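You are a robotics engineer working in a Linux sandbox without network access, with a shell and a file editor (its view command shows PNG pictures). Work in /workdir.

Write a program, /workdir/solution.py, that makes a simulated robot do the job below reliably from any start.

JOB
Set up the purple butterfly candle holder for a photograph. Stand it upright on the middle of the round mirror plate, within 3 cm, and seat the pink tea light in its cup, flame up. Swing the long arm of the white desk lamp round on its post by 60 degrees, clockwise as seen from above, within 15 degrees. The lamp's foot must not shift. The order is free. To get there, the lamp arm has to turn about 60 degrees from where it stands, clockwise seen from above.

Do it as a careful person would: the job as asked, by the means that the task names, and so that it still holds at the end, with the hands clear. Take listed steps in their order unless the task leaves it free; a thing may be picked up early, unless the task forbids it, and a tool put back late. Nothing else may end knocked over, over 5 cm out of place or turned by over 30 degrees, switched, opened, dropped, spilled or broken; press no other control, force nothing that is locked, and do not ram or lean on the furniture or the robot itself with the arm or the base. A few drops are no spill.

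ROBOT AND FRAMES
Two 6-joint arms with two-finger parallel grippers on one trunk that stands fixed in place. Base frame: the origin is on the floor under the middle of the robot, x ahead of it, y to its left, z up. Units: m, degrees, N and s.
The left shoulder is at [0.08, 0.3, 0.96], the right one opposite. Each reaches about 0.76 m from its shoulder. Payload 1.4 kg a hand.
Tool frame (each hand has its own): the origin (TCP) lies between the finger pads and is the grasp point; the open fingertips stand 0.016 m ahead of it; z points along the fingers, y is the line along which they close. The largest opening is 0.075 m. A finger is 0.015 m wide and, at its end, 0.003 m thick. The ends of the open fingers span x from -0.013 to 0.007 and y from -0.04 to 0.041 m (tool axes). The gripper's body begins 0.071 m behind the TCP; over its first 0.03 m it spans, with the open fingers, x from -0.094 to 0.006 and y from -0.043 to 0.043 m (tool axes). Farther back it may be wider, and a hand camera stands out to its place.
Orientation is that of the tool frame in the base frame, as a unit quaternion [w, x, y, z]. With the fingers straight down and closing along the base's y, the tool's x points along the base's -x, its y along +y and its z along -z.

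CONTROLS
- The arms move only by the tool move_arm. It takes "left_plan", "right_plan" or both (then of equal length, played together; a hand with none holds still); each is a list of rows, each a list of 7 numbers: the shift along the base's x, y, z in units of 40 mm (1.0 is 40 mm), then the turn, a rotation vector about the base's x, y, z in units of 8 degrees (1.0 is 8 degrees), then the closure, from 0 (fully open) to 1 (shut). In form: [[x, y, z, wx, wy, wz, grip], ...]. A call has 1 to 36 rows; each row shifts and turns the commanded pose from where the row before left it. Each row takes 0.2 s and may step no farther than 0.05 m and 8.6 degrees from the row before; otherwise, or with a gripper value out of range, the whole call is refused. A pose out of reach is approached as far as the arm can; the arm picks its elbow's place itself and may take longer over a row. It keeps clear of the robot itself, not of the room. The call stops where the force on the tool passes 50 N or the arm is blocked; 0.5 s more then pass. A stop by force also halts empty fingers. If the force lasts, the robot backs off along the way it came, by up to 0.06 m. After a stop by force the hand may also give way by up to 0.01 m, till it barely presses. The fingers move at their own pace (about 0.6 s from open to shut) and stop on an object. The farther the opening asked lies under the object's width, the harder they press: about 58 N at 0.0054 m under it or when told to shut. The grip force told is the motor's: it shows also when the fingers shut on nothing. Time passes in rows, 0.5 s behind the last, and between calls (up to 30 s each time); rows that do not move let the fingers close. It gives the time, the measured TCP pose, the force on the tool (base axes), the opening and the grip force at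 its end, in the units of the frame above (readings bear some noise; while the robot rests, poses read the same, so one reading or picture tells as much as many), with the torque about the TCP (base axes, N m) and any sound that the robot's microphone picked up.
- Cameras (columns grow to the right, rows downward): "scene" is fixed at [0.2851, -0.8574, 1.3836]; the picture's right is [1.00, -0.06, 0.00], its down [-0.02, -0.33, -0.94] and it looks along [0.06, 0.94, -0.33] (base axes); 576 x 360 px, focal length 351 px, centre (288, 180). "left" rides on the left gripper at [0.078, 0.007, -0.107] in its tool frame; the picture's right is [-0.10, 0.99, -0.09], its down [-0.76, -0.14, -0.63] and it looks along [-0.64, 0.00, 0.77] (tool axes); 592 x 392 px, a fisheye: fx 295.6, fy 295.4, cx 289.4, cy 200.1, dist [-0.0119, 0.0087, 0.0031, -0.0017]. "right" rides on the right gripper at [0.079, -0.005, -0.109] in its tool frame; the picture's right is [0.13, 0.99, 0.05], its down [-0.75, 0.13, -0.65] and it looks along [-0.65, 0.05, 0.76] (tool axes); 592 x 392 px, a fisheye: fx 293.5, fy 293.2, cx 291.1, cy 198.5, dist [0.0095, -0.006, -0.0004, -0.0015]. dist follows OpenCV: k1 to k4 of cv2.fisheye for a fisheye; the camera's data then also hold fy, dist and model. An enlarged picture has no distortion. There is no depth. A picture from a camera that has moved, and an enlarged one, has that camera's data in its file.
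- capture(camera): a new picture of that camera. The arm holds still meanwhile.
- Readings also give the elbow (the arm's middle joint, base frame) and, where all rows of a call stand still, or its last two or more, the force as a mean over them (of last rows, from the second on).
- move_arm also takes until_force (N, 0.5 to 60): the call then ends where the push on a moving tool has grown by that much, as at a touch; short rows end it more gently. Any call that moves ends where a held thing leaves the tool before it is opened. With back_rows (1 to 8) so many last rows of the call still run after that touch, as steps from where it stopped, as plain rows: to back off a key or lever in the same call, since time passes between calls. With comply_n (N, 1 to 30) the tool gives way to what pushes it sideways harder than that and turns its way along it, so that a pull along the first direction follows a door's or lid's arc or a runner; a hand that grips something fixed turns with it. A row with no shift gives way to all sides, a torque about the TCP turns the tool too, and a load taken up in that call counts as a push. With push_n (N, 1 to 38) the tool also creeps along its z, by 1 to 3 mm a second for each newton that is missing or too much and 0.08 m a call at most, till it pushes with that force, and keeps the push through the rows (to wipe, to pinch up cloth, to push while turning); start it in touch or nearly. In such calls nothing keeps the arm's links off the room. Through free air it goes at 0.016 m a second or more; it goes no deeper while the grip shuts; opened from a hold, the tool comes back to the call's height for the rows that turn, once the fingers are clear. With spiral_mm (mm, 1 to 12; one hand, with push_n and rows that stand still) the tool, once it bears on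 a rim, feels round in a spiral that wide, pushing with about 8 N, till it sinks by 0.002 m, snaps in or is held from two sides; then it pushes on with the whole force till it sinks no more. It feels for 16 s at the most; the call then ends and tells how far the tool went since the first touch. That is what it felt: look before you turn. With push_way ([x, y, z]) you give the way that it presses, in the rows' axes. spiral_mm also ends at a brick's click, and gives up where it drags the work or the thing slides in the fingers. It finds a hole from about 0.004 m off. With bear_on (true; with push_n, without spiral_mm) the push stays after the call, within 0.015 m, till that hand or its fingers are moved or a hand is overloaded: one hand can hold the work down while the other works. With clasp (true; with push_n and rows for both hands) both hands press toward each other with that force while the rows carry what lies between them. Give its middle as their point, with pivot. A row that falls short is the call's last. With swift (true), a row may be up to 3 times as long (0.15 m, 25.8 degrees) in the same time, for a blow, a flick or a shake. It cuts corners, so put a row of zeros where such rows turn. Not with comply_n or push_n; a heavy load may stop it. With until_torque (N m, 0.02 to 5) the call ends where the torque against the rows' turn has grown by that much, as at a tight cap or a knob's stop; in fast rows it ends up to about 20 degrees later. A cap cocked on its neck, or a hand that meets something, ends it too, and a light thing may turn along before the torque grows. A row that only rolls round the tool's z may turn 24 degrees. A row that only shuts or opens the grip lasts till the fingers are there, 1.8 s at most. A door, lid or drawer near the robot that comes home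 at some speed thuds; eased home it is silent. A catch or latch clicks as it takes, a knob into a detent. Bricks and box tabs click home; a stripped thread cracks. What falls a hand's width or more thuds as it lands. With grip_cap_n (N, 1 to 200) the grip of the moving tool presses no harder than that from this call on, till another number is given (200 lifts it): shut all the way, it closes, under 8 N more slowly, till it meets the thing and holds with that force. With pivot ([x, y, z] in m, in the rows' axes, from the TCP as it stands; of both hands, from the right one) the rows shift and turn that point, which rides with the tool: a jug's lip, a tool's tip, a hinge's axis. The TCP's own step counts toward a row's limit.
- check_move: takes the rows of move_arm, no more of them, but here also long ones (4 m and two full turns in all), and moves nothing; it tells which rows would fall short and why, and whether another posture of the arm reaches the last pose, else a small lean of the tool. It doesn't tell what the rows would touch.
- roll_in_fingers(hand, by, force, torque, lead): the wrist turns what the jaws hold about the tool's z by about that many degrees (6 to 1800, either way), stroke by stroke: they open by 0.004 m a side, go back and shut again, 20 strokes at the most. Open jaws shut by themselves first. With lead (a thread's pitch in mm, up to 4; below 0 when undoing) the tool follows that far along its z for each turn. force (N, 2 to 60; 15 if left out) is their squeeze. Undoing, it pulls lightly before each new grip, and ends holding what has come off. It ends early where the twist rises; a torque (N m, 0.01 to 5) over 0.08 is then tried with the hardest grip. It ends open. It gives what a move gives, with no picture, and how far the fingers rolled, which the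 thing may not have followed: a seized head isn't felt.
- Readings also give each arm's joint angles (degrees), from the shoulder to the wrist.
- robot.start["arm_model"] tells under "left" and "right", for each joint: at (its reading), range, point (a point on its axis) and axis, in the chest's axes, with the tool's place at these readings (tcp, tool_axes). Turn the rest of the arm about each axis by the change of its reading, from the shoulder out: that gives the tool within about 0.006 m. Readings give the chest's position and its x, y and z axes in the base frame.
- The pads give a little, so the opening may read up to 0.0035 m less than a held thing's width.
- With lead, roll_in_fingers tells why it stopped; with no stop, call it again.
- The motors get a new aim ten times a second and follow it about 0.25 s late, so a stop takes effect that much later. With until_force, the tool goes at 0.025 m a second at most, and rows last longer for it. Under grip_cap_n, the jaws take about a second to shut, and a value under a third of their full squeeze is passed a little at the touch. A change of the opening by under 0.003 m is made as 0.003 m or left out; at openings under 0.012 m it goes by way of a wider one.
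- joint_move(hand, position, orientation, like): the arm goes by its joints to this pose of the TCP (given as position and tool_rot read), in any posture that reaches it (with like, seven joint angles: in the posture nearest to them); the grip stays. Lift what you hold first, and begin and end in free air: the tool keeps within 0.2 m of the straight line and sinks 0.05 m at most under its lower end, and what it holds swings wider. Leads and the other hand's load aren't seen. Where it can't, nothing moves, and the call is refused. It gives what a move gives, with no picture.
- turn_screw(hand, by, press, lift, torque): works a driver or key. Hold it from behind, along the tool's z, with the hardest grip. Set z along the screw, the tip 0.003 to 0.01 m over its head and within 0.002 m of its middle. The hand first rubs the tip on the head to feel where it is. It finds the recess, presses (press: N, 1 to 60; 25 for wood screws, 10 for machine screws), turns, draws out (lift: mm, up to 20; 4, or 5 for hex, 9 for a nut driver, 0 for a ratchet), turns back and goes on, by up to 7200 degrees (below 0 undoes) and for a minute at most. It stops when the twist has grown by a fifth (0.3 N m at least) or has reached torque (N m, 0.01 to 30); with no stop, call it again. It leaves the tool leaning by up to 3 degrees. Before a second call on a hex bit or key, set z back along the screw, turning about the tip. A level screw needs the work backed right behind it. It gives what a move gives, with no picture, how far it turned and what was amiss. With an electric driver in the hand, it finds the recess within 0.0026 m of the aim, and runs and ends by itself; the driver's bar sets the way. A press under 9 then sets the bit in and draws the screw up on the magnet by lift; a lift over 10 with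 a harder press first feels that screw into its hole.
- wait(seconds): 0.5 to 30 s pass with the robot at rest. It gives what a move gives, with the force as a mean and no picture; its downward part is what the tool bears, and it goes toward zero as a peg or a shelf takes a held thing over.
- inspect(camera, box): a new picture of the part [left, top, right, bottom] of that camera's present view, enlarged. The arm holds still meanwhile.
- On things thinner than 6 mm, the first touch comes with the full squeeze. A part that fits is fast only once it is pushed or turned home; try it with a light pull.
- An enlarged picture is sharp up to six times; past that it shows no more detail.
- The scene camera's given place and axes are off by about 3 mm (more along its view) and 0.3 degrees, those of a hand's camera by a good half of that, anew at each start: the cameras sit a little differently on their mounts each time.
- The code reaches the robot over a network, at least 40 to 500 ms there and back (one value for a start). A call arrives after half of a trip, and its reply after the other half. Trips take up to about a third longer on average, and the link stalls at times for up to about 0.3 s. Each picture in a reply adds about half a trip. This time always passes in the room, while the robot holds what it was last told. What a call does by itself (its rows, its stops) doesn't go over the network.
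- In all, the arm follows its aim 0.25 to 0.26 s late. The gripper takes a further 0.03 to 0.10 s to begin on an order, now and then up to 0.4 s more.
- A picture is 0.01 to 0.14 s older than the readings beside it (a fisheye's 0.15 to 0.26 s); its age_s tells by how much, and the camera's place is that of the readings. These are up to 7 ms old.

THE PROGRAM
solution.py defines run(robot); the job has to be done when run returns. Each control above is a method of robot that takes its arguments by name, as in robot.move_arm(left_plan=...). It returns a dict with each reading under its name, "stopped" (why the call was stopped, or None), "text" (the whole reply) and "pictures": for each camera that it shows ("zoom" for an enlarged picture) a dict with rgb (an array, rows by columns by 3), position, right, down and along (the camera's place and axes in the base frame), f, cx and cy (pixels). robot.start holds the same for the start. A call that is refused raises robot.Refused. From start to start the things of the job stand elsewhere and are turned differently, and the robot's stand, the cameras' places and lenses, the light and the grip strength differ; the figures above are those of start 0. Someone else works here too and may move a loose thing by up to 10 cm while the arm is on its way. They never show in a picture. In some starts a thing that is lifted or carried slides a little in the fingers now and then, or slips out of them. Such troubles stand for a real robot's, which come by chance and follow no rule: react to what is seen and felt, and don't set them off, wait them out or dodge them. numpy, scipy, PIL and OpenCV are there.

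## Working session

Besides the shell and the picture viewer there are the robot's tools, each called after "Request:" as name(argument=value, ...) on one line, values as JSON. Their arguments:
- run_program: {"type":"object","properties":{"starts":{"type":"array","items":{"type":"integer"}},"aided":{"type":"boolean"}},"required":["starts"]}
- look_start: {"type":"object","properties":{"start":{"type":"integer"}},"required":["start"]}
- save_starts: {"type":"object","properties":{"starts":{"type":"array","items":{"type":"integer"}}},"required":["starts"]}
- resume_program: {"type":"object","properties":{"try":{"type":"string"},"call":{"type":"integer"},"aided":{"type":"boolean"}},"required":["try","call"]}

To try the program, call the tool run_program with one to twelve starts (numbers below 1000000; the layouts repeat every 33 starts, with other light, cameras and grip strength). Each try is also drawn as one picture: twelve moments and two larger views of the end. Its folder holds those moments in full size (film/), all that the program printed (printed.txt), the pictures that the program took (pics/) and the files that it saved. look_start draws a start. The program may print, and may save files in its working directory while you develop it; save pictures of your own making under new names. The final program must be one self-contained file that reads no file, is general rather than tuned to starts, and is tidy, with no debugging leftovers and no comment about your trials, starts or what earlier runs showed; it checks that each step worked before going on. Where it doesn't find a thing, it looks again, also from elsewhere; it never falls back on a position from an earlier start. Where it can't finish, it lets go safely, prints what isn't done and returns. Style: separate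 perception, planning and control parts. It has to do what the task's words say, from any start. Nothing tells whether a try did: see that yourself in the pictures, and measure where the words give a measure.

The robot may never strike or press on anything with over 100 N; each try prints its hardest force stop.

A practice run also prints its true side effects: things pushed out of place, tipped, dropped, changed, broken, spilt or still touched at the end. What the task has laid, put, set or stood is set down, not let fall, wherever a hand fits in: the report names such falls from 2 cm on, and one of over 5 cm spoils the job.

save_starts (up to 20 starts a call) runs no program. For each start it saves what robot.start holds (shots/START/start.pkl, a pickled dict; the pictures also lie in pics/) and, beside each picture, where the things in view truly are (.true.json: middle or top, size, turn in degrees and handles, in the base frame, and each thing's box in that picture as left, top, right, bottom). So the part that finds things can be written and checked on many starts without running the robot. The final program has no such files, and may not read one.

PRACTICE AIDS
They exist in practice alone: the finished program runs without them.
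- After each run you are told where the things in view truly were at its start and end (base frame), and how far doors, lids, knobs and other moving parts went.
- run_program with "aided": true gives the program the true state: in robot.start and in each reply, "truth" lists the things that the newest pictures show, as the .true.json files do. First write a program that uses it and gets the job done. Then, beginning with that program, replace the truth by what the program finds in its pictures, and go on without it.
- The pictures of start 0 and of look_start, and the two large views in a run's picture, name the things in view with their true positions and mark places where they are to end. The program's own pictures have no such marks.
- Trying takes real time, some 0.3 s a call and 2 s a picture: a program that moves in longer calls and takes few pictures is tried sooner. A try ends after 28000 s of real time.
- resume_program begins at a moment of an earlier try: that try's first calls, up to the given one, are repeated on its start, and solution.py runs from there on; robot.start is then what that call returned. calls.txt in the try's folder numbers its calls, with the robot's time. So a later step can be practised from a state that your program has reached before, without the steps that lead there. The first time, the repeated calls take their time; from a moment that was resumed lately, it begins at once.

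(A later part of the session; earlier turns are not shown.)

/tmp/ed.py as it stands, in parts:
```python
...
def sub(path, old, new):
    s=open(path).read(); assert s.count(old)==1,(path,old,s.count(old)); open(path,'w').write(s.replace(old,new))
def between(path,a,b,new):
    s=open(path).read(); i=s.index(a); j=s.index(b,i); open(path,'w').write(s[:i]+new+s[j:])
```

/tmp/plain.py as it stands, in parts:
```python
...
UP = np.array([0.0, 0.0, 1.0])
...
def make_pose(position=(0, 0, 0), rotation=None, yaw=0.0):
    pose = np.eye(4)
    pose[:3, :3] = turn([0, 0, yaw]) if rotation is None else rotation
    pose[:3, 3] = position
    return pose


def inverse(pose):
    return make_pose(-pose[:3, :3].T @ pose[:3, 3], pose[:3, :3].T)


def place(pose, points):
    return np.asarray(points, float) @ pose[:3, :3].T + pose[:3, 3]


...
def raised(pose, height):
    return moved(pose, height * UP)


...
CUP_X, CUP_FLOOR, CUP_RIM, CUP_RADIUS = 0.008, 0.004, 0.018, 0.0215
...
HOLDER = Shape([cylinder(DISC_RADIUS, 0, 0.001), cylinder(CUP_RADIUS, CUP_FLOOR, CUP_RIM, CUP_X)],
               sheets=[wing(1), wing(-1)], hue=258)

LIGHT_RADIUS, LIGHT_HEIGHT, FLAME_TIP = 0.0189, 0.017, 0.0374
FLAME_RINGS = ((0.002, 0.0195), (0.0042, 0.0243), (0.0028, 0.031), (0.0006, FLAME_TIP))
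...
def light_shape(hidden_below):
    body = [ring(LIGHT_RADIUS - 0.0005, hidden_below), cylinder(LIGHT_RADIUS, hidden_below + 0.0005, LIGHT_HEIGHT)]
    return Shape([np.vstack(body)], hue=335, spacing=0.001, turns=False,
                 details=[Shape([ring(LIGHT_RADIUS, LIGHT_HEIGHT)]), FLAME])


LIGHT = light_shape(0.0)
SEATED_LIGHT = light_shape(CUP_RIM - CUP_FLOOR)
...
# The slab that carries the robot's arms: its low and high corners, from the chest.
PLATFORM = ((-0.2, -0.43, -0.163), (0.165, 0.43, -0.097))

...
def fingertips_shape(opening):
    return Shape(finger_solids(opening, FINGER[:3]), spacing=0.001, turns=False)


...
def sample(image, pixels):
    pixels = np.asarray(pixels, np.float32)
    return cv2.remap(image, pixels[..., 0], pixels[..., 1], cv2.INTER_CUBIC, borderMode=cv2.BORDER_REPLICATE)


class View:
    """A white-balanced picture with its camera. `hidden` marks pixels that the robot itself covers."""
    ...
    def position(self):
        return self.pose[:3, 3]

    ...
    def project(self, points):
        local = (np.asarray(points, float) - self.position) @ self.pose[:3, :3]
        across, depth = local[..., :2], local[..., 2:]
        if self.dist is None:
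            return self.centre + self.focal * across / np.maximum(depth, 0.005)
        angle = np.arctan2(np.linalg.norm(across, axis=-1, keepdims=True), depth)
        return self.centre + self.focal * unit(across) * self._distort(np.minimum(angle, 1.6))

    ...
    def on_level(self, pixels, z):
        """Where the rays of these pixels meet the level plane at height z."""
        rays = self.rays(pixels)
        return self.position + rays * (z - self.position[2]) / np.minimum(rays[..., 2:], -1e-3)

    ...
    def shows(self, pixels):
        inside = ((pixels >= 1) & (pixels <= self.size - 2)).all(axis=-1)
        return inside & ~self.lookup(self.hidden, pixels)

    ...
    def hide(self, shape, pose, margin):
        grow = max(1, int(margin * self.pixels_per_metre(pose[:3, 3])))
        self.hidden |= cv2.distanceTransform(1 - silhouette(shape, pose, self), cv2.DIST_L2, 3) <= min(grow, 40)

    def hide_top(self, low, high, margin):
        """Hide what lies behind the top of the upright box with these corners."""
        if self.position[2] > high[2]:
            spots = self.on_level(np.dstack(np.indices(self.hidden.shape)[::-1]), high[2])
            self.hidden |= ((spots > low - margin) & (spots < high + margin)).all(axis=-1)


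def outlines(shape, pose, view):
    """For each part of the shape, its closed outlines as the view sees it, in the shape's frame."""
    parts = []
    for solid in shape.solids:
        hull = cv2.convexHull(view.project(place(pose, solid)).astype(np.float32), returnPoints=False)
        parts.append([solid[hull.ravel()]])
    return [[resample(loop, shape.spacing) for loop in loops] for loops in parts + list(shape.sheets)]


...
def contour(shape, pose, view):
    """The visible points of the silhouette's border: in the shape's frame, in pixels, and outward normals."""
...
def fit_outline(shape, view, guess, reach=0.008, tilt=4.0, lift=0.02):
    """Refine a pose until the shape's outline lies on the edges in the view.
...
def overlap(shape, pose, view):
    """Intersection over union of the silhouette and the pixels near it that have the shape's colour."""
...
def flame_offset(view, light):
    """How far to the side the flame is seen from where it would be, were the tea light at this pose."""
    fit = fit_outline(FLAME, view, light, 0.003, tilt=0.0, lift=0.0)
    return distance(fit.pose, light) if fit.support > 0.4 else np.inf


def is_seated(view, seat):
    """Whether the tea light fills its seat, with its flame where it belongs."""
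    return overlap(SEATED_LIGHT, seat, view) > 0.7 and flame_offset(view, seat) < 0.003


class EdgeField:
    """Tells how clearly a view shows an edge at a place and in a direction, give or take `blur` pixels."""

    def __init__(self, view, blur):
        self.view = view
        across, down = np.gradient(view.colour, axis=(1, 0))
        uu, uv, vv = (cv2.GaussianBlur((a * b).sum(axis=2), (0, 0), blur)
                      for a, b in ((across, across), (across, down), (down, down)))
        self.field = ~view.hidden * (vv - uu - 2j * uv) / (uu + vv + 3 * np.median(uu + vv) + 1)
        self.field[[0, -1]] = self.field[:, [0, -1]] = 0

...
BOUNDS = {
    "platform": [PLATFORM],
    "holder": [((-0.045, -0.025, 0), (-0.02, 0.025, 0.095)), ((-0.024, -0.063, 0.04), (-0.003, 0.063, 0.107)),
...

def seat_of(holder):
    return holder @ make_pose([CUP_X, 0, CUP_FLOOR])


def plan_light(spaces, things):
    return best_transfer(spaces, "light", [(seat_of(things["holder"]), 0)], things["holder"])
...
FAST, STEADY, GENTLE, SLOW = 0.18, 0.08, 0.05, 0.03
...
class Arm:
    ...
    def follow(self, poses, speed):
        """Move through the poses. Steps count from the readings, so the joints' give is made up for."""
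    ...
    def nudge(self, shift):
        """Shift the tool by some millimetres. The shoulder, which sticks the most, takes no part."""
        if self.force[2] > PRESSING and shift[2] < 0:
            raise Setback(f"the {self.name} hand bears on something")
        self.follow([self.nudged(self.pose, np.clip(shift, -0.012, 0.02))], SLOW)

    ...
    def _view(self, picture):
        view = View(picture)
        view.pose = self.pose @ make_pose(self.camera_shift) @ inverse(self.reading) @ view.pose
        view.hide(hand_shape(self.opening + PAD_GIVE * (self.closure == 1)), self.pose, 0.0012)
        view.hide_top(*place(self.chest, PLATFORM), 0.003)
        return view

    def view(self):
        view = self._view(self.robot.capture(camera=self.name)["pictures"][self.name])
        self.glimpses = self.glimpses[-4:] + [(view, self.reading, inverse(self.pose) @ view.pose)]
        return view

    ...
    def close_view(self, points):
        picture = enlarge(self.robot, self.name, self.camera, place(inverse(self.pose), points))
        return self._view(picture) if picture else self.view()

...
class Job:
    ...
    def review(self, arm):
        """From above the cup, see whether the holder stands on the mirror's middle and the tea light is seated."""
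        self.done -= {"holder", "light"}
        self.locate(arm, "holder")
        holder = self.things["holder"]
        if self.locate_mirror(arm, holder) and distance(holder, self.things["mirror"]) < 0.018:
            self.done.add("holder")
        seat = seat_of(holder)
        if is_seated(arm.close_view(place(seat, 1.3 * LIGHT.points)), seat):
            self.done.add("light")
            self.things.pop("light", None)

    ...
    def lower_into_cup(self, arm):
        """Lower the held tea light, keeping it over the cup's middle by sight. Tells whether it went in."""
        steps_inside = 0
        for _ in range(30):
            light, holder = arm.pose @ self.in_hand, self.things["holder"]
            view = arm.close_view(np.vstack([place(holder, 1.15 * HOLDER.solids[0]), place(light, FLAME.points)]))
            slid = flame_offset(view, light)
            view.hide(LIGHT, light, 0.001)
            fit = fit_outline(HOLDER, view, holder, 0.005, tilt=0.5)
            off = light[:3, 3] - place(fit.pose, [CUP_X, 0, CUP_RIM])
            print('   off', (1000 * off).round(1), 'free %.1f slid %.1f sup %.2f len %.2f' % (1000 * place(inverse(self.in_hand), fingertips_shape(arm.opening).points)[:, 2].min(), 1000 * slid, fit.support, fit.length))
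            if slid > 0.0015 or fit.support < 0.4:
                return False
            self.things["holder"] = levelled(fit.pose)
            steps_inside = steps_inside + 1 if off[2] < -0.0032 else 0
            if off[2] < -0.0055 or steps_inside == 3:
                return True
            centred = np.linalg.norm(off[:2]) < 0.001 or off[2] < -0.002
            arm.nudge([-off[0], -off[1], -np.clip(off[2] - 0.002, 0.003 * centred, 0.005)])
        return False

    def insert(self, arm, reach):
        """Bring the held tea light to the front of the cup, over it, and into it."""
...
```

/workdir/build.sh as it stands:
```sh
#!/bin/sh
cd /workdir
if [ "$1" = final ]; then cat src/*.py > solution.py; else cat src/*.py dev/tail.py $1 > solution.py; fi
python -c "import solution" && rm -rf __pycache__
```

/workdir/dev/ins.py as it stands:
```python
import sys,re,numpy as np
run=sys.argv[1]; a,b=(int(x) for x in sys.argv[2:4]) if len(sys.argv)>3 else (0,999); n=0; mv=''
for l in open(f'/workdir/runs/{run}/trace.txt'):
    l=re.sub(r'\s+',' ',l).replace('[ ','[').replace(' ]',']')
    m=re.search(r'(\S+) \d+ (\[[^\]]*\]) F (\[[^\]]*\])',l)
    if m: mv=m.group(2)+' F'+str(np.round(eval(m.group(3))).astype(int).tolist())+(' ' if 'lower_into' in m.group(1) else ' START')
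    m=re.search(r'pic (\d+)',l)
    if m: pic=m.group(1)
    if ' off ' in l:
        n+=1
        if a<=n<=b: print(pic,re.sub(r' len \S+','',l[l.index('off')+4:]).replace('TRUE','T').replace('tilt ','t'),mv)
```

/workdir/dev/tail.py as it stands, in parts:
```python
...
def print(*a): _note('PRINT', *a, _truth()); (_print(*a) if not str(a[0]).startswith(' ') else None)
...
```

View /workdir/dev/m.png

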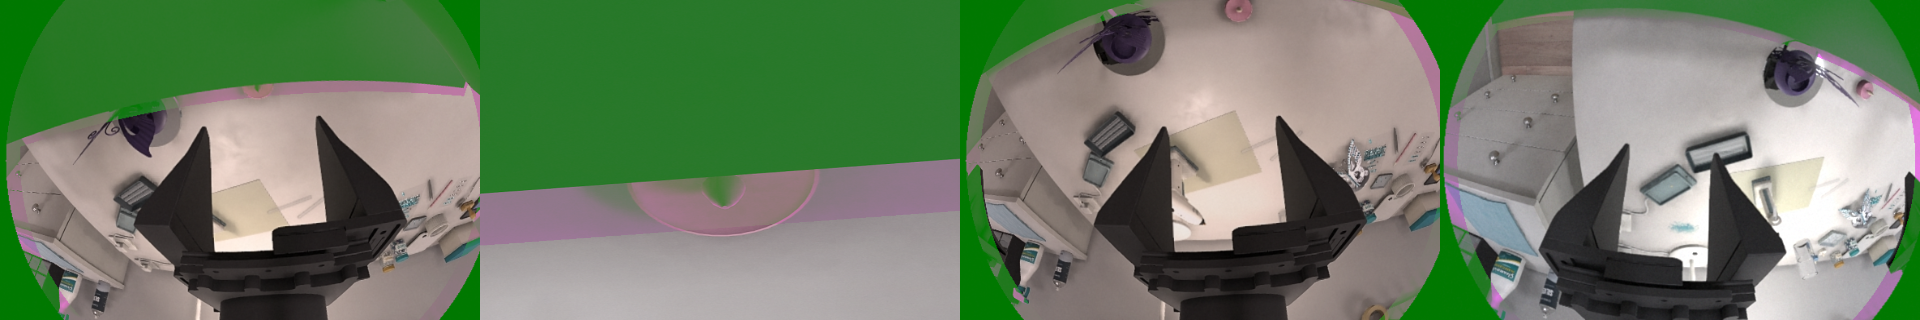

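```bash
cd /workdir && cat > /tmp/w.py <<'EOF'
import pickle,sys,numpy as np,cv2,glob
sys.path.insert(0,'/tmp')
import plain as S
A=[]
for d in sorted(glob.glob('runs/023_*')):
    L=pickle.load(open(d+'/log.pkl','rb'))
    for i,e in enumerate(L):
        if i<8 or not e['calls'] or e['box'] or e['cam']=='scene' or 'lamp' in e['tag']: continue
        v=S.View(e['pic']); v.pose=e['calls'][-1]['pose']; c=v.position
        if abs(c[1])>0.36 or c[0]>0.16: continue
        xs=np.arange(0.13,0.19,0.0005); P=np.c_[xs,np.full_like(xs,c[1]),np.full_like(xs,0.863)]; px=v.project(P)
        if not v.shows(px).all(): continue
        g=S.sample(v.colour,px[None])[0].mean(axis=1); k=np.argmax(np.diff(g)); A.append((c[0],c[2],xs[k]))
        print(d[-3:],i,c.round(3),round(xs[k],4))
EOF
python /tmp/w.py | head -30; python dev/ins.py 023_start150 0 100; python dev/tr.py 023_start150 222 300 | grep -vE "nudge| off " | cut -c1-140 | head -40
```

```text
142 11 [ 0.138 -0.198  1.014] 0.153
142 17 [0.143 0.068 1.011] 0.158
142 19 [0.143 0.068 1.01 ] 0.158
143 10 [0.121 0.026 1.006] 0.1725
143 17 [0.124 0.022 1.006] 0.165
143 19 [0.124 0.022 1.005] 0.1785
143 21 [0.094 0.211 1.022] 0.1575
143 25 [0.122 0.037 1.02 ] 0.1815
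143 27 [0.122 0.036 1.02 ] 0.1815
143 29 [0.096 0.207 1.02 ] 0.1575
143 33 [0.123 0.037 1.019] 0.1815
143 35 [0.123 0.037 1.019] 0.181
143 37 [0.098 0.206 1.019] 0.164
143 41 [0.125 0.038 1.019] 0.169
143 43 [0.124 0.038 1.019] 0.169
143 45 [0.097 0.207 1.019] 0.1635
143 49 [0.124 0.037 1.018] 0.1735
143 51 [0.124 0.037 1.018] 0.1735
143 53 [0.098 0.207 1.02 ] 0.1575
143 57 [0.123 0.037 1.019] 0.182
143 59 [0.123 0.037 1.019] 0.182
143 61 [0.099 0.206 1.02 ] 0.1575
143 65 [0.125 0.035 1.019] 0.174
143 67 [0.124 0.035 1.019] 0.1805
144 21 [0.146 0.252 1.014] 0.1645
156 10 [0.121 0.132 1.014] 0.169
156 17 [0.13  0.133 1.024] 0.1595
156 19 [0.13  0.133 1.024] 0.1595
156 35 [0.125 0.133 1.038] 0.1825
156 37 [0.125 0.133 1.038] 0.182
37 [-0.1 0.6 15.4] free 4.8 slid 0.1 sup 0.68  [394. -19.5 820.1] F[-4, 3, 2] START
38 [2.5 -2. 13.] free 4.8 slid 0.2 sup 0.66  [396.4 -21.8 817.6] F[-1, 2, 2] 
39 [-1.6 1. 5.5] free 4.8 slid 0.3 sup 0.66  [392.5 -19.1 810.3] F[2, 1, 0] 
40 [2. -2. 5.] free 4.8 slid 0.3 sup 0.67  [395.7 -21.5 809.7] F[1, 0, 2] 
41 [-1.9 1.1 -1.2] free 4.8 slid 0.3 sup 0.61  [392. -18.9 803.4] F[2, 0, 0] 
42 [-0.5 -0. -2.] free 4.8 slid 0.1 sup 0.65  [393.4 -19.8 803.1] F[1, 0, 0] 
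43 [0.3 -0.6 -3.9] free 4.8 slid 0.3 sup 0.63  [394.1 -20.4 801.1] F[-3, 2, 1] 
44 [0.9 -0.8 -5.2] free 4.8 slid 0.2 sup 0.62  [395.7 -21.2 799.7] F[3, -2, 2] 
45 [1.1 -1. -5.2] free 4.8 slid 0.3 sup 0.62  [396.2 -22.8 799.3] F[4, -2, 2] 
 223 #131 r attempt>holding 10 [375.9 -5.9 810.1] w63
 223 track_holder 53 0.1s [372.9 -13.4 764.8] yaw 60.3 tilt 0.4 sup 0.75 len 0.49
 225 #133 r attempt>holding 6 [374.8 -7.1 794.1] w63
 230 #137 r attempt>holding>set_opening 3 [374. -9.1 787.2] w43
 231 #138 r attempt>holding>holds 1 [374. -9.1 787.2] w43
 232 #139 r attempt>holding>settle 3 [372.2 -12.6 804.5] F[6.3, 6.5, -3.1] w43
 234 track_holder 54 0.0s [371.3 -14.3 793.7] yaw 60.9 tilt 0.7 sup 0.70 len 0.45
 238 #143 r attempt>set_down>carry>travel 13 [402.6 -30.4 814.3] w43
 238 track_holder 55 0.1s [395.6 -28.3 791.4] yaw -12.9 tilt 3.4 sup 0.71 len 0.45
 239 #145 r attempt>set_down>settle 3 [406.5 -31.5 809.1] w43
 240 find_mirror 56 0.5s [394.4 -23.4 758.4] yaw 0.0 tilt 1.5 sup 0.88 len 0.25
 244 #150 r attempt>holding>let_go>set_opening 3 [401.6 -27.1 786.5] w57
 247 #151 r attempt>holding 12 [360.8 -10.5 911.] w57
 247 find_holder 57 0.3s [395.6 -24.2 764.6] yaw -14.6 tilt 0.6 sup 0.68 len 0.45
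 247 track_holder 58 0.1s [396. -24. 764.5] yaw -14.4 tilt 0.7 sup 0.72 len 0.47
 247 find_mirror 59 0.6s [397.4 -23.1 760.2] yaw 0.0 tilt 2.3 sup 0.88 len 0.30
 247 is_seated 60 0.0s False
 247 PRINT Setback: the light isn't found.
 252 #156 l attempt>take_stock>survey>station>travel 12 [248.6 167.4 1000.2] w52
 255 #157 r attempt>take_stock>survey>station>travel 15 [249.1 -170.8 1003.] w57
 255 find_holder 61 0.3s [396.5 -25.9 763.2] yaw -15.0 tilt 0.7 sup 0.66 len 0.42
 255 find_light 61 0.0s None
 255 find_mirror 61 0.5s [394.5 -23.4 760.4] yaw 0.0 tilt 1.0 sup 0.81 len 0.26
 255 find_holder 62 0.3s [396.1 -28.9 762.8] yaw -11.9 tilt 1.4 sup 0.72 len 0.32
 255 find_light 62 0.0s None
 255 find_mirror 62 0.5s None
 260 #160 l attempt>take_stock>survey>station>travel 12 [225.4 334.7 999.5] w52
 263 #161 r attempt>take_stock>survey>station>travel 12 [217. -336.6 1001.8] w57
 263 find_holder 63 0.3s [398.1 -24.2 759.3] yaw -14.6 tilt 0.5 sup 0.75 len 0.47
 263 find_light 63 0.0s None
 263 find_mirror 63 0.6s None
 263 find_holder 64 0.3s [391.3 -35.2 762.1] yaw -10.7 tilt 1.8 sup 0.83 len 0.46
 263 find_light 64 0.0s None
 263 find_mirror 64 0.6s [396.9 -29.3 754.2] yaw 0.0 tilt 1.0 sup 0.76 len 0.26
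 268 #164 l attempt>take_stock>survey>station>travel 13 [354.7 197. 999.8] w52
 272 #165 r attempt>take_stock>survey>station>travel 14 [352.3 -202. 999.6] w57
 272 find_holder 65 0.3s [395.9 -27.2 760.7] yaw -15.1 tilt 0.5 sup 0.65 len 0.40
 272 find_light 65 0.0s None
 272 find_mirror 65 0.6s [396.1 -26.5 757.7] yaw 0.0 tilt 0.3 sup 0.94 len 0.31
 272 find_holder 66 0.3s [395.6 -28.2 762.8] yaw -14.8 tilt 0.4 sup 0.74 len 0.45
```

```bash
cd /workdir && cat > /tmp/v.py <<'EOF'
import pickle,sys,numpy as np,cv2,time
sys.path.insert(0,'/tmp')
import plain as S
L=pickle.load(open('runs/023_start150/log.pkl','rb'))
rows=[]
for i in (45,46,49,60):
    p=L[i]['pic']; v=S.View(p); rgb=np.asarray(p['rgb']).copy()
    if i in (49,60):
        c=L[i]['calls'][0]; v.pose=c['pose']; v.hidden=np.unpackbits(c['hidden'])[:v.hidden.size].reshape(v.hidden.shape)>0; seat=c['args'][0]
        print(i,S.overlap(S.SEATED_LIGHT,seat,v),S.flame_offset(v,seat),S.fit_outline(S.FLAME,v,seat,0.003,tilt=0,lift=0).support)
        for sh in (S.SEATED_LIGHT,S.FLAME):
            for q in S.contour(sh,seat,v)[1]: cv2.circle(rgb,tuple(int(x) for x in q),1,(0,255,0),-1)
    rows.append(cv2.resize(rgb,(int(400*rgb.shape[1]/rgb.shape[0]),400)))
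cv2.imwrite('dev/m.png',np.hstack(rows)[...,::-1])
EOF
python /tmp/v.py; grep -n -E "^(11[5-9]|120)\b" runs/023_start150/calls.txt | cut -c1-200
```

```text
49 0.8468440594059405 0.0004904028849103609 0.9565217391304348
60 0.5449085583478968 0.0010230019667395384 0.8846153846153846
115:115 194.8 s inspect
116:116 195.9 s move_arm
117:117 196.0 s inspect
118:118 197.5 s move_arm
119:119 200.3 s move_arm
120:120 200.4 s capture
```

View /workdir/dev/m.png

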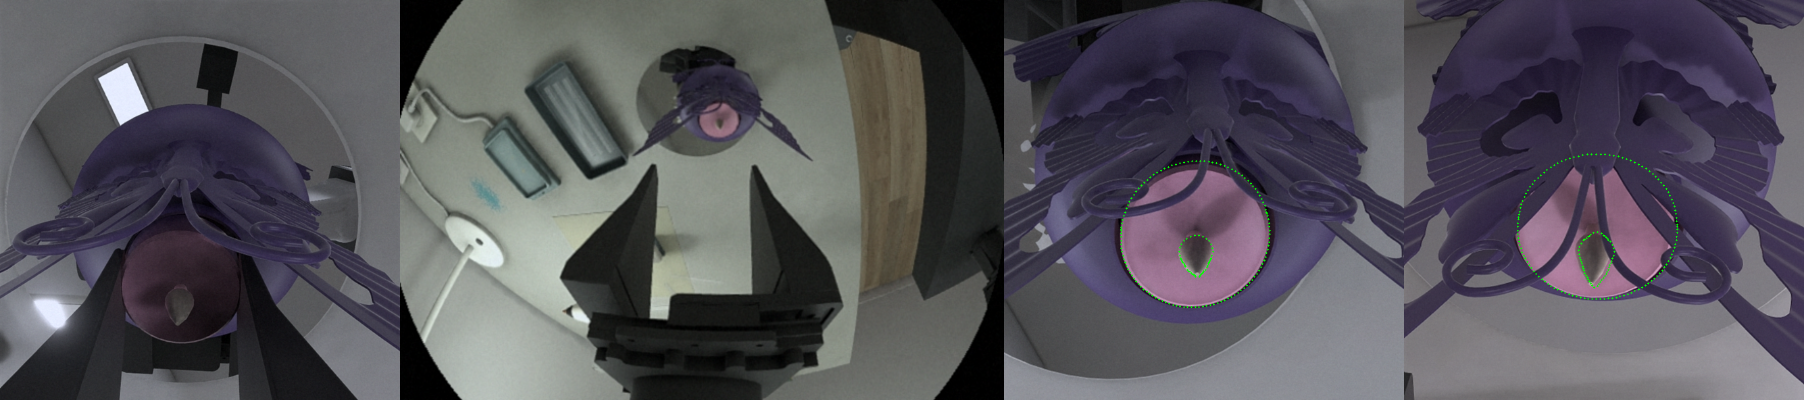

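```bash
cd /workdir && cp solution.py /tmp/solution_dev.py && cat > solution.py <<'EOF'
import numpy as np
def show(robot, r):
    p = robot.capture(camera='left')
    T = {t['name']: t for t in p['truth']}
    print(np.round(r['left_position'], 4), r['left_width'], T['plain holder cup']['top'], T['plain holder cup'].get('tilt'), T['pink battery tea light']['centre'])
def run(robot):
    r = robot.start
    show(robot, r)
    g = 1 - 0.0518 / 0.075
    for k in range(4):
        r = robot.move_arm(left_plan=[[0, 0, 0.3125, 0, 0, 0, g]] * 2)
        show(robot, r)
EOF
```

```text
(no output)
```

Request:
resume_program(try="023_start150", call=118, aided=true)

```text
start 150: the program ran to its end; ended at 202 s after 9 calls; force stops 0; side effects: the hand isn't clear of plain holder; picture: runs/024_start150/film.png
truly, at the start (base frame, m): plain butterfly candle holder middle [0.494, -0.238, 0.812], turned -83.0 degrees; mirror candle plate top [0.396, -0.026, 0.762], turned 122.0 degrees; pink battery tea light middle [0.419, 0.232, 0.777], turned 43.0 degrees; plain holder cup top [0.502, -0.237, 0.763], turned -75.0 degrees; lamp arm middle [0.738, -0.154, 1.171], turned to 50.0 degrees (shut -60.0, open 60.0); hot glue stick middle [0.549, 0.245, 0.763], turned 137.0 degrees; hot glue stick middle [0.57, 0.133, 0.871], turned -14.0 degrees; hot glue stick middle [0.617, 0.28, 0.764], turned 80.0 degrees; glue gun switch middle [0.589, 0.128, 0.892], slid to 0.0 (shut 0.0, open 0.007); hot glue stick middle [0.502, -0.078, 0.764], turned -96.0 degrees; cordless glue gun middle [0.626, 0.119, 0.824], turned -14.0 degrees; hot glue stick middle [0.514, -0.081, 0.764], turned -96.0 degrees; glue gun trigger middle [0.608, 0.124, 0.836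], slid to -0.0 (shut 0.0, open 0.008); glue stick tray middle [0.515, -0.079, 0.768], turned -96.0 degrees; hot glue stick middle [0.526, -0.085, 0.764], turned -96.0 degrees; silicone glue mat middle [0.631, 0.155, 0.759], turned -111.0 degrees
truly, at the end (base frame, m): plain butterfly candle holder middle [0.375, -0.015, 0.815], turned -29.0 degrees; mirror candle plate top [0.396, -0.026, 0.762], turned 122.0 degrees; pink battery tea light middle [0.379, -0.009, 0.784], turned 53.0 degrees; plain holder cup top [0.379, -0.008, 0.766], turned -21.0 degrees; lamp arm middle [0.735, 0.068, 1.171], turned to -9.4 degrees (shut -60.0, open 60.0); mirror candle plate middle [0.396, -0.026, 0.76], turned 122.0 degrees; hot glue stick middle [0.502, -0.078, 0.764], turned -96.0 degrees; hot glue stick middle [0.514, -0.081, 0.764], turned -96.0 degrees; glue stick tray middle [0.515, -0.079, 0.768], turned -96.0 degrees; hot glue stick middle [0.526, -0.085, 0.764], turned -96.0 degrees; glue gun switch middle [0.589, 0.128, 0.892], slid to 0.0 (shut 0.0, open 0.007); cordless glue gun middle [0.626, 0.119, 0.824], turned -14.0 degrees; glue gun trigger middle [0.608, 0.124, 0.836], slid to -0.0 (shut 0.0, open 0.008); glue gun charger middle [0.632, -0.089, 0.769], turned -94.0 degrees; silicone glue mat middle [0.631, 0.155, 0.759], turned -111.0 degrees; hot glue stick middle [0.549, 0.245, 0.763], turned 137.0 degrees
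truly, parts that move: lamp arm turns from -60 (shut) to 60 (open) degrees: 50 at the start, -9.4 to 50 on the way, -9.4 at the end; glue gun switch slides from 0 (shut) to 7 (open) mm: 0 at the start, 0 to 0 on the way, 0 at the end; glue gun trigger slides from 0 (shut) to 8 (open) mm: -0 at the start, -0 to -0 on the way, -0 at the end; spray paint button slides from 0 (shut) to 2 (open) mm: -0 at the start, -0 to -0 on the way, -0 at the end
[ 0.3964 -0.0233  0.7998] 0.0522 [0.389, -0.017, 0.766] None [0.389, -0.017, 0.794]
[ 0.3858 -0.0156  0.8058] 0.0522 [0.379, -0.008, 0.766] None [0.379, -0.009, 0.784]
[ 0.3882 -0.0166  0.8366] 0.0522 [0.379, -0.008, 0.766] None [0.379, -0.009, 0.784]
[ 0.3889 -0.0175  0.8597] 0.0522 [0.379, -0.008, 0.766] None [0.379, -0.009, 0.784]
[ 0.3881 -0.0166  0.885 ] 0.0522 [0.379, -0.008, 0.766] None [0.379, -0.009, 0.784]
```

```bash
cd /workdir && cat src/*.py > solution.py && cat >> solution.py <<'EOF'

def show(robot, a):
    p = robot.capture(camera='left')
    T = {t['name']: t for t in p['truth']}
    print(np.round(a.reading[:3, 3], 4), a.opening, T['plain holder cup']['top'], T['pink battery tea light']['centre'], T['pink battery tea light'].get('tilt'))
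def run(robot):
    print(list(robot.start))
    robot.start['pictures'] = {c: robot.capture(camera=c)['pictures'][c] for c in ('left', 'right')}
    j = Job(robot); a = j.arms['left']; a.closure = 1 - 0.0518 / 0.075
    show(robot, a); robot.wait(seconds=3); show(robot, a)
    for k in range(2):
        a.nudge(0.014 * UP); show(robot, a)
    for k in range(3):
        a.follow([raised(a.pose, 0.02)], STEADY); show(robot, a)
EOF
```

```text
(no output)
```

Request:
resume_program(try="023_start150", call=118, aided=true)

```text
start 150: the program ran to its end; ended at 208 s after 15 calls; force stops 0; side effects: the hand isn't clear of plain holder; picture: runs/025_start150/film.png
truly, at the start (base frame, m): plain butterfly candle holder middle [0.494, -0.238, 0.812], turned -83.0 degrees; mirror candle plate top [0.396, -0.026, 0.762], turned 122.0 degrees; pink battery tea light middle [0.419, 0.232, 0.777], turned 43.0 degrees; plain holder cup top [0.502, -0.237, 0.763], turned -75.0 degrees; lamp arm middle [0.738, -0.154, 1.171], turned to 50.0 degrees (shut -60.0, open 60.0); hot glue stick middle [0.549, 0.245, 0.763], turned 137.0 degrees; hot glue stick middle [0.57, 0.133, 0.871], turned -14.0 degrees; hot glue stick middle [0.617, 0.28, 0.764], turned 80.0 degrees; glue gun switch middle [0.589, 0.128, 0.892], slid to 0.0 (shut 0.0, open 0.007); hot glue stick middle [0.502, -0.078, 0.764], turned -96.0 degrees; cordless glue gun middle [0.626, 0.119, 0.824], turned -14.0 degrees; hot glue stick middle [0.514, -0.081, 0.764], turned -96.0 degrees; glue gun trigger middle [0.608, 0.124, 0.836], slid to -0.0 (shut 0.0, open 0.008); glue stick tray middle [0.515, -0.079, 0.768], turned -96.0 degrees; hot glue stick middle [0.526, -0.085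, 0.764], turned -96.0 degrees; silicone glue mat middle [0.631, 0.155, 0.759], turned -111.0 degrees
truly, at the end (base frame, m): plain butterfly candle holder middle [0.38, -0.017, 0.815], turned -31.0 degrees; mirror candle plate top [0.396, -0.026, 0.762], turned 122.0 degrees; pink battery tea light middle [0.385, -0.011, 0.784], turned 51.0 degrees; plain holder cup top [0.385, -0.01, 0.766], turned -23.0 degrees; lamp arm middle [0.735, 0.068, 1.171], turned to -9.4 degrees (shut -60.0, open 60.0); mirror candle plate middle [0.396, -0.026, 0.76], turned 122.0 degrees; hot glue stick middle [0.502, -0.078, 0.764], turned -96.0 degrees; hot glue stick middle [0.514, -0.081, 0.764], turned -96.0 degrees; glue stick tray middle [0.515, -0.079, 0.768], turned -96.0 degrees; hot glue stick middle [0.526, -0.085, 0.764], turned -96.0 degrees; glue gun switch middle [0.589, 0.128, 0.892], slid to 0.0 (shut 0.0, open 0.007); cordless glue gun middle [0.626, 0.119, 0.824], turned -14.0 degrees; glue gun trigger middle [0.608, 0.124, 0.836], slid to -0.0 (shut 0.0, open 0.008); glue gun charger middle [0.632, -0.089, 0.769], turned -94.0 degrees; silicone glue mat middle [0.631, 0.155, 0.759], turned -111.0 degrees; hot glue stick middle [0.549, 0.245, 0.763], turned 137.0 degrees
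truly, parts that move: lamp arm turns from -60 (shut) to 60 (open) degrees: 50 at the start, -9.4 to 50 on the way, -9.4 at the end; glue gun switch slides from 0 (shut) to 7 (open) mm: 0 at the start, 0 to 0 on the way, 0 at the end; glue gun trigger slides from 0 (shut) to 8 (open) mm: -0 at the start, -0 to -0 on the way, -0 at the end
['stopped', 'text', 'clock', 'left_position', 'left_tool_rot', 'left_contact_force', 'left_mean force', 'left_wrist_torque', 'left_width', 'left_grasp_force', 'left_joint angles', 'left_elbow', 'right_position', 'right_tool_rot', 'right_contact_force', 'right_mean force', 'right_wrist_torque', 'right_width', 'right_grasp_force', 'right_joint angles', 'right_elbow', "left joints allow a turn about the tool's z of", 'chest position', 'chest axes', 'truth', 'pictures', 'arm_model']
[ 0.3964 -0.0233  0.7998] 0.0522 [0.389, -0.017, 0.766] [0.389, -0.017, 0.794] 1
[ 0.3964 -0.0233  0.7998] 0.0522 [0.389, -0.016, 0.766] [0.39, -0.017, 0.794] 1
[ 0.3903 -0.0182  0.8062] 0.0522 [0.385, -0.01, 0.766] [0.385, -0.011, 0.784] 0
[ 0.3904 -0.0178  0.8211] 0.0522 [0.385, -0.01, 0.766] [0.385, -0.011, 0.784] 0
[ 0.388  -0.0164  0.831 ] 0.0522 [0.385, -0.01, 0.766] [0.385, -0.011, 0.784] 0
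[ 0.3877 -0.0158  0.8519] 0.0522 [0.385, -0.01, 0.766] [0.385, -0.011, 0.784] 0
[ 0.3892 -0.0167  0.8721] 0.0522 [0.385, -0.01, 0.766] [0.385, -0.011, 0.784] 0
```

```bash
cd /workdir && cat > /tmp/e.py <<'EOF'
import sys; sys.path.insert(0,'dev')
from ed import *
sub('src/20_shapes.py','(0.165, 0.43, -0.097))','(0.16, 0.43, -0.097))')
sub('src/55_plan.py','[PLATFORM]','[np.add(PLATFORM, (0.005, 0, 0))]')
between('src/30_perception.py','    def hide_top','''

def outlines''','''    def hide_top(self, low, high):
        """Hide what lies behind the top of the upright box with these corners."""
        if self.position[2] > high[2]:
            spots = self.on_level(np.dstack(np.indices(self.hidden.shape)[::-1]), high[2])
            self.hidden |= ((spots > low) & (spots < high))[..., :2].all(axis=-1)
''')
sub('src/70_control.py','PLATFORM), 0.003)','PLATFORM))')
sub('src/20_shapes.py','''hue=258)
''','''hue=258)
WINGS = replace(HOLDER, solids=[])
''')
sub('src/55_plan.py','''def seat_of(holder):
    return holder @ make_pose([CUP_X, 0, CUP_FLOOR])


''','')
sub('src/20_shapes.py','''LIGHT = light_shape(0.0)''','''def seat_of(holder):
    return holder @ make_pose([CUP_X, 0, CUP_FLOOR])


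LIGHT = light_shape(0.0)''')
between('src/35_search.py','def is_seated','''

class EdgeField''','''def is_seated(view, holder):
    """Whether the tea light fills the holder's cup, with its flame where it belongs."""
    view.hide(WINGS, holder, 0.001)
    seat = seat_of(holder)
    return overlap(SEATED_LIGHT, seat, view) > 0.62 and flame_offset(view, seat) < 0.003
''')
sub('src/90_job.py','''        seat = seat_of(holder)
        if is_seated(arm.close_view(place(seat, 1.3 * LIGHT.points)), seat):''','''        if is_seated(arm.close_view(place(seat_of(holder), 1.3 * LIGHT.points)), holder):''')
sub('src/90_job.py','''        steps_inside = 0
''','''        below_fingers = place(inverse(self.in_hand), fingertips_shape(arm.opening).points)[:, 2].min()
        depth, steps_inside = np.clip(below_fingers - 0.002, 0.0032, 0.0055), 0
''')
sub('src/90_job.py','if off[2] < -0.0055 or','if off[2] < -depth or')
EOF
python /tmp/e.py && ./build.sh && cat src/*.py > /tmp/plain.py && cat > /tmp/w.py <<'EOF'
import pickle,sys,numpy as np,cv2,glob
sys.path.insert(0,'/tmp')
import plain as S
for d in sorted(glob.glob('runs/02[23]_*')):
    L=pickle.load(open(d+'/log.pkl','rb')); o=[]
    for i,e in enumerate(L):
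        for c in e['calls']:
            if c['name']!='is_seated': continue
            v=S.View(e['pic']); v.pose=c['pose']; v.hidden=np.unpackbits(c['hidden'])[:v.hidden.size].reshape(v.hidden.shape)>0; seat=c['args'][0]
            h=seat@S.make_pose([-S.CUP_X,0,-S.CUP_FLOOR]); r=S.is_seated(v,h)
            ov=S.overlap(S.SEATED_LIGHT,seat,v)
            if ov>0.02 or r!=c['result']: o.append('%d %s>%s %.2f %.1f'%(i,c['result'],r,ov,1000*S.flame_offset(v,seat)))
    print(d[5:],*o,sep=' | ')
EOF
python /tmp/w.py
```

```text
022_start1 | 40 True>True 0.85 1.3
022_start13 | 51 True>True 0.83 2.3
022_start14 | 42 True>True 0.86 1.4
022_start16 | 47 True>True 0.78 2.7
022_start19 | 48 True>True 0.85 0.9
022_start2 | 53 True>True 0.83 1.2 | 64 True>True 0.81 0.6
022_start21 | 41 True>True 0.82 1.8
022_start23 | 44 True>True 0.90 1.1
022_start25 | 69 True>True 0.84 1.6
022_start30 | 58 True>True 0.90 1.0
023_start142 | 43 True>True 0.87 1.0
023_start143
023_start144 | 50 True>True 0.81 1.5
023_start149 | 44 True>True 0.88 1.1
023_start150 | 49 True>True 0.85 0.5 | 60 False>True 0.72 1.0 | 72 True>True 0.87 1.0
023_start152 | 51 True>True 0.86 0.2
023_start154 | 39 True>True 0.87 0.6
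023_start156 | 38 True>True 0.84 1.1
023_start158 | 51 True>True 0.85 0.8
023_start160 | 53 True>True 0.87 1.1
023_start163 | 49 True>True 0.84 1.1
```

```bash
cd /workdir && sed -i 's/flame_offset(view, seat) < 0.003/flame_offset(view, seat) < 0.004/' src/35_search.py && ./build.sh; python -c "
for l in (2,30,3,29,32,1,21): print(l+33*5, end=' ')"
```

```text
167 195 168 194 197 166 186 
```

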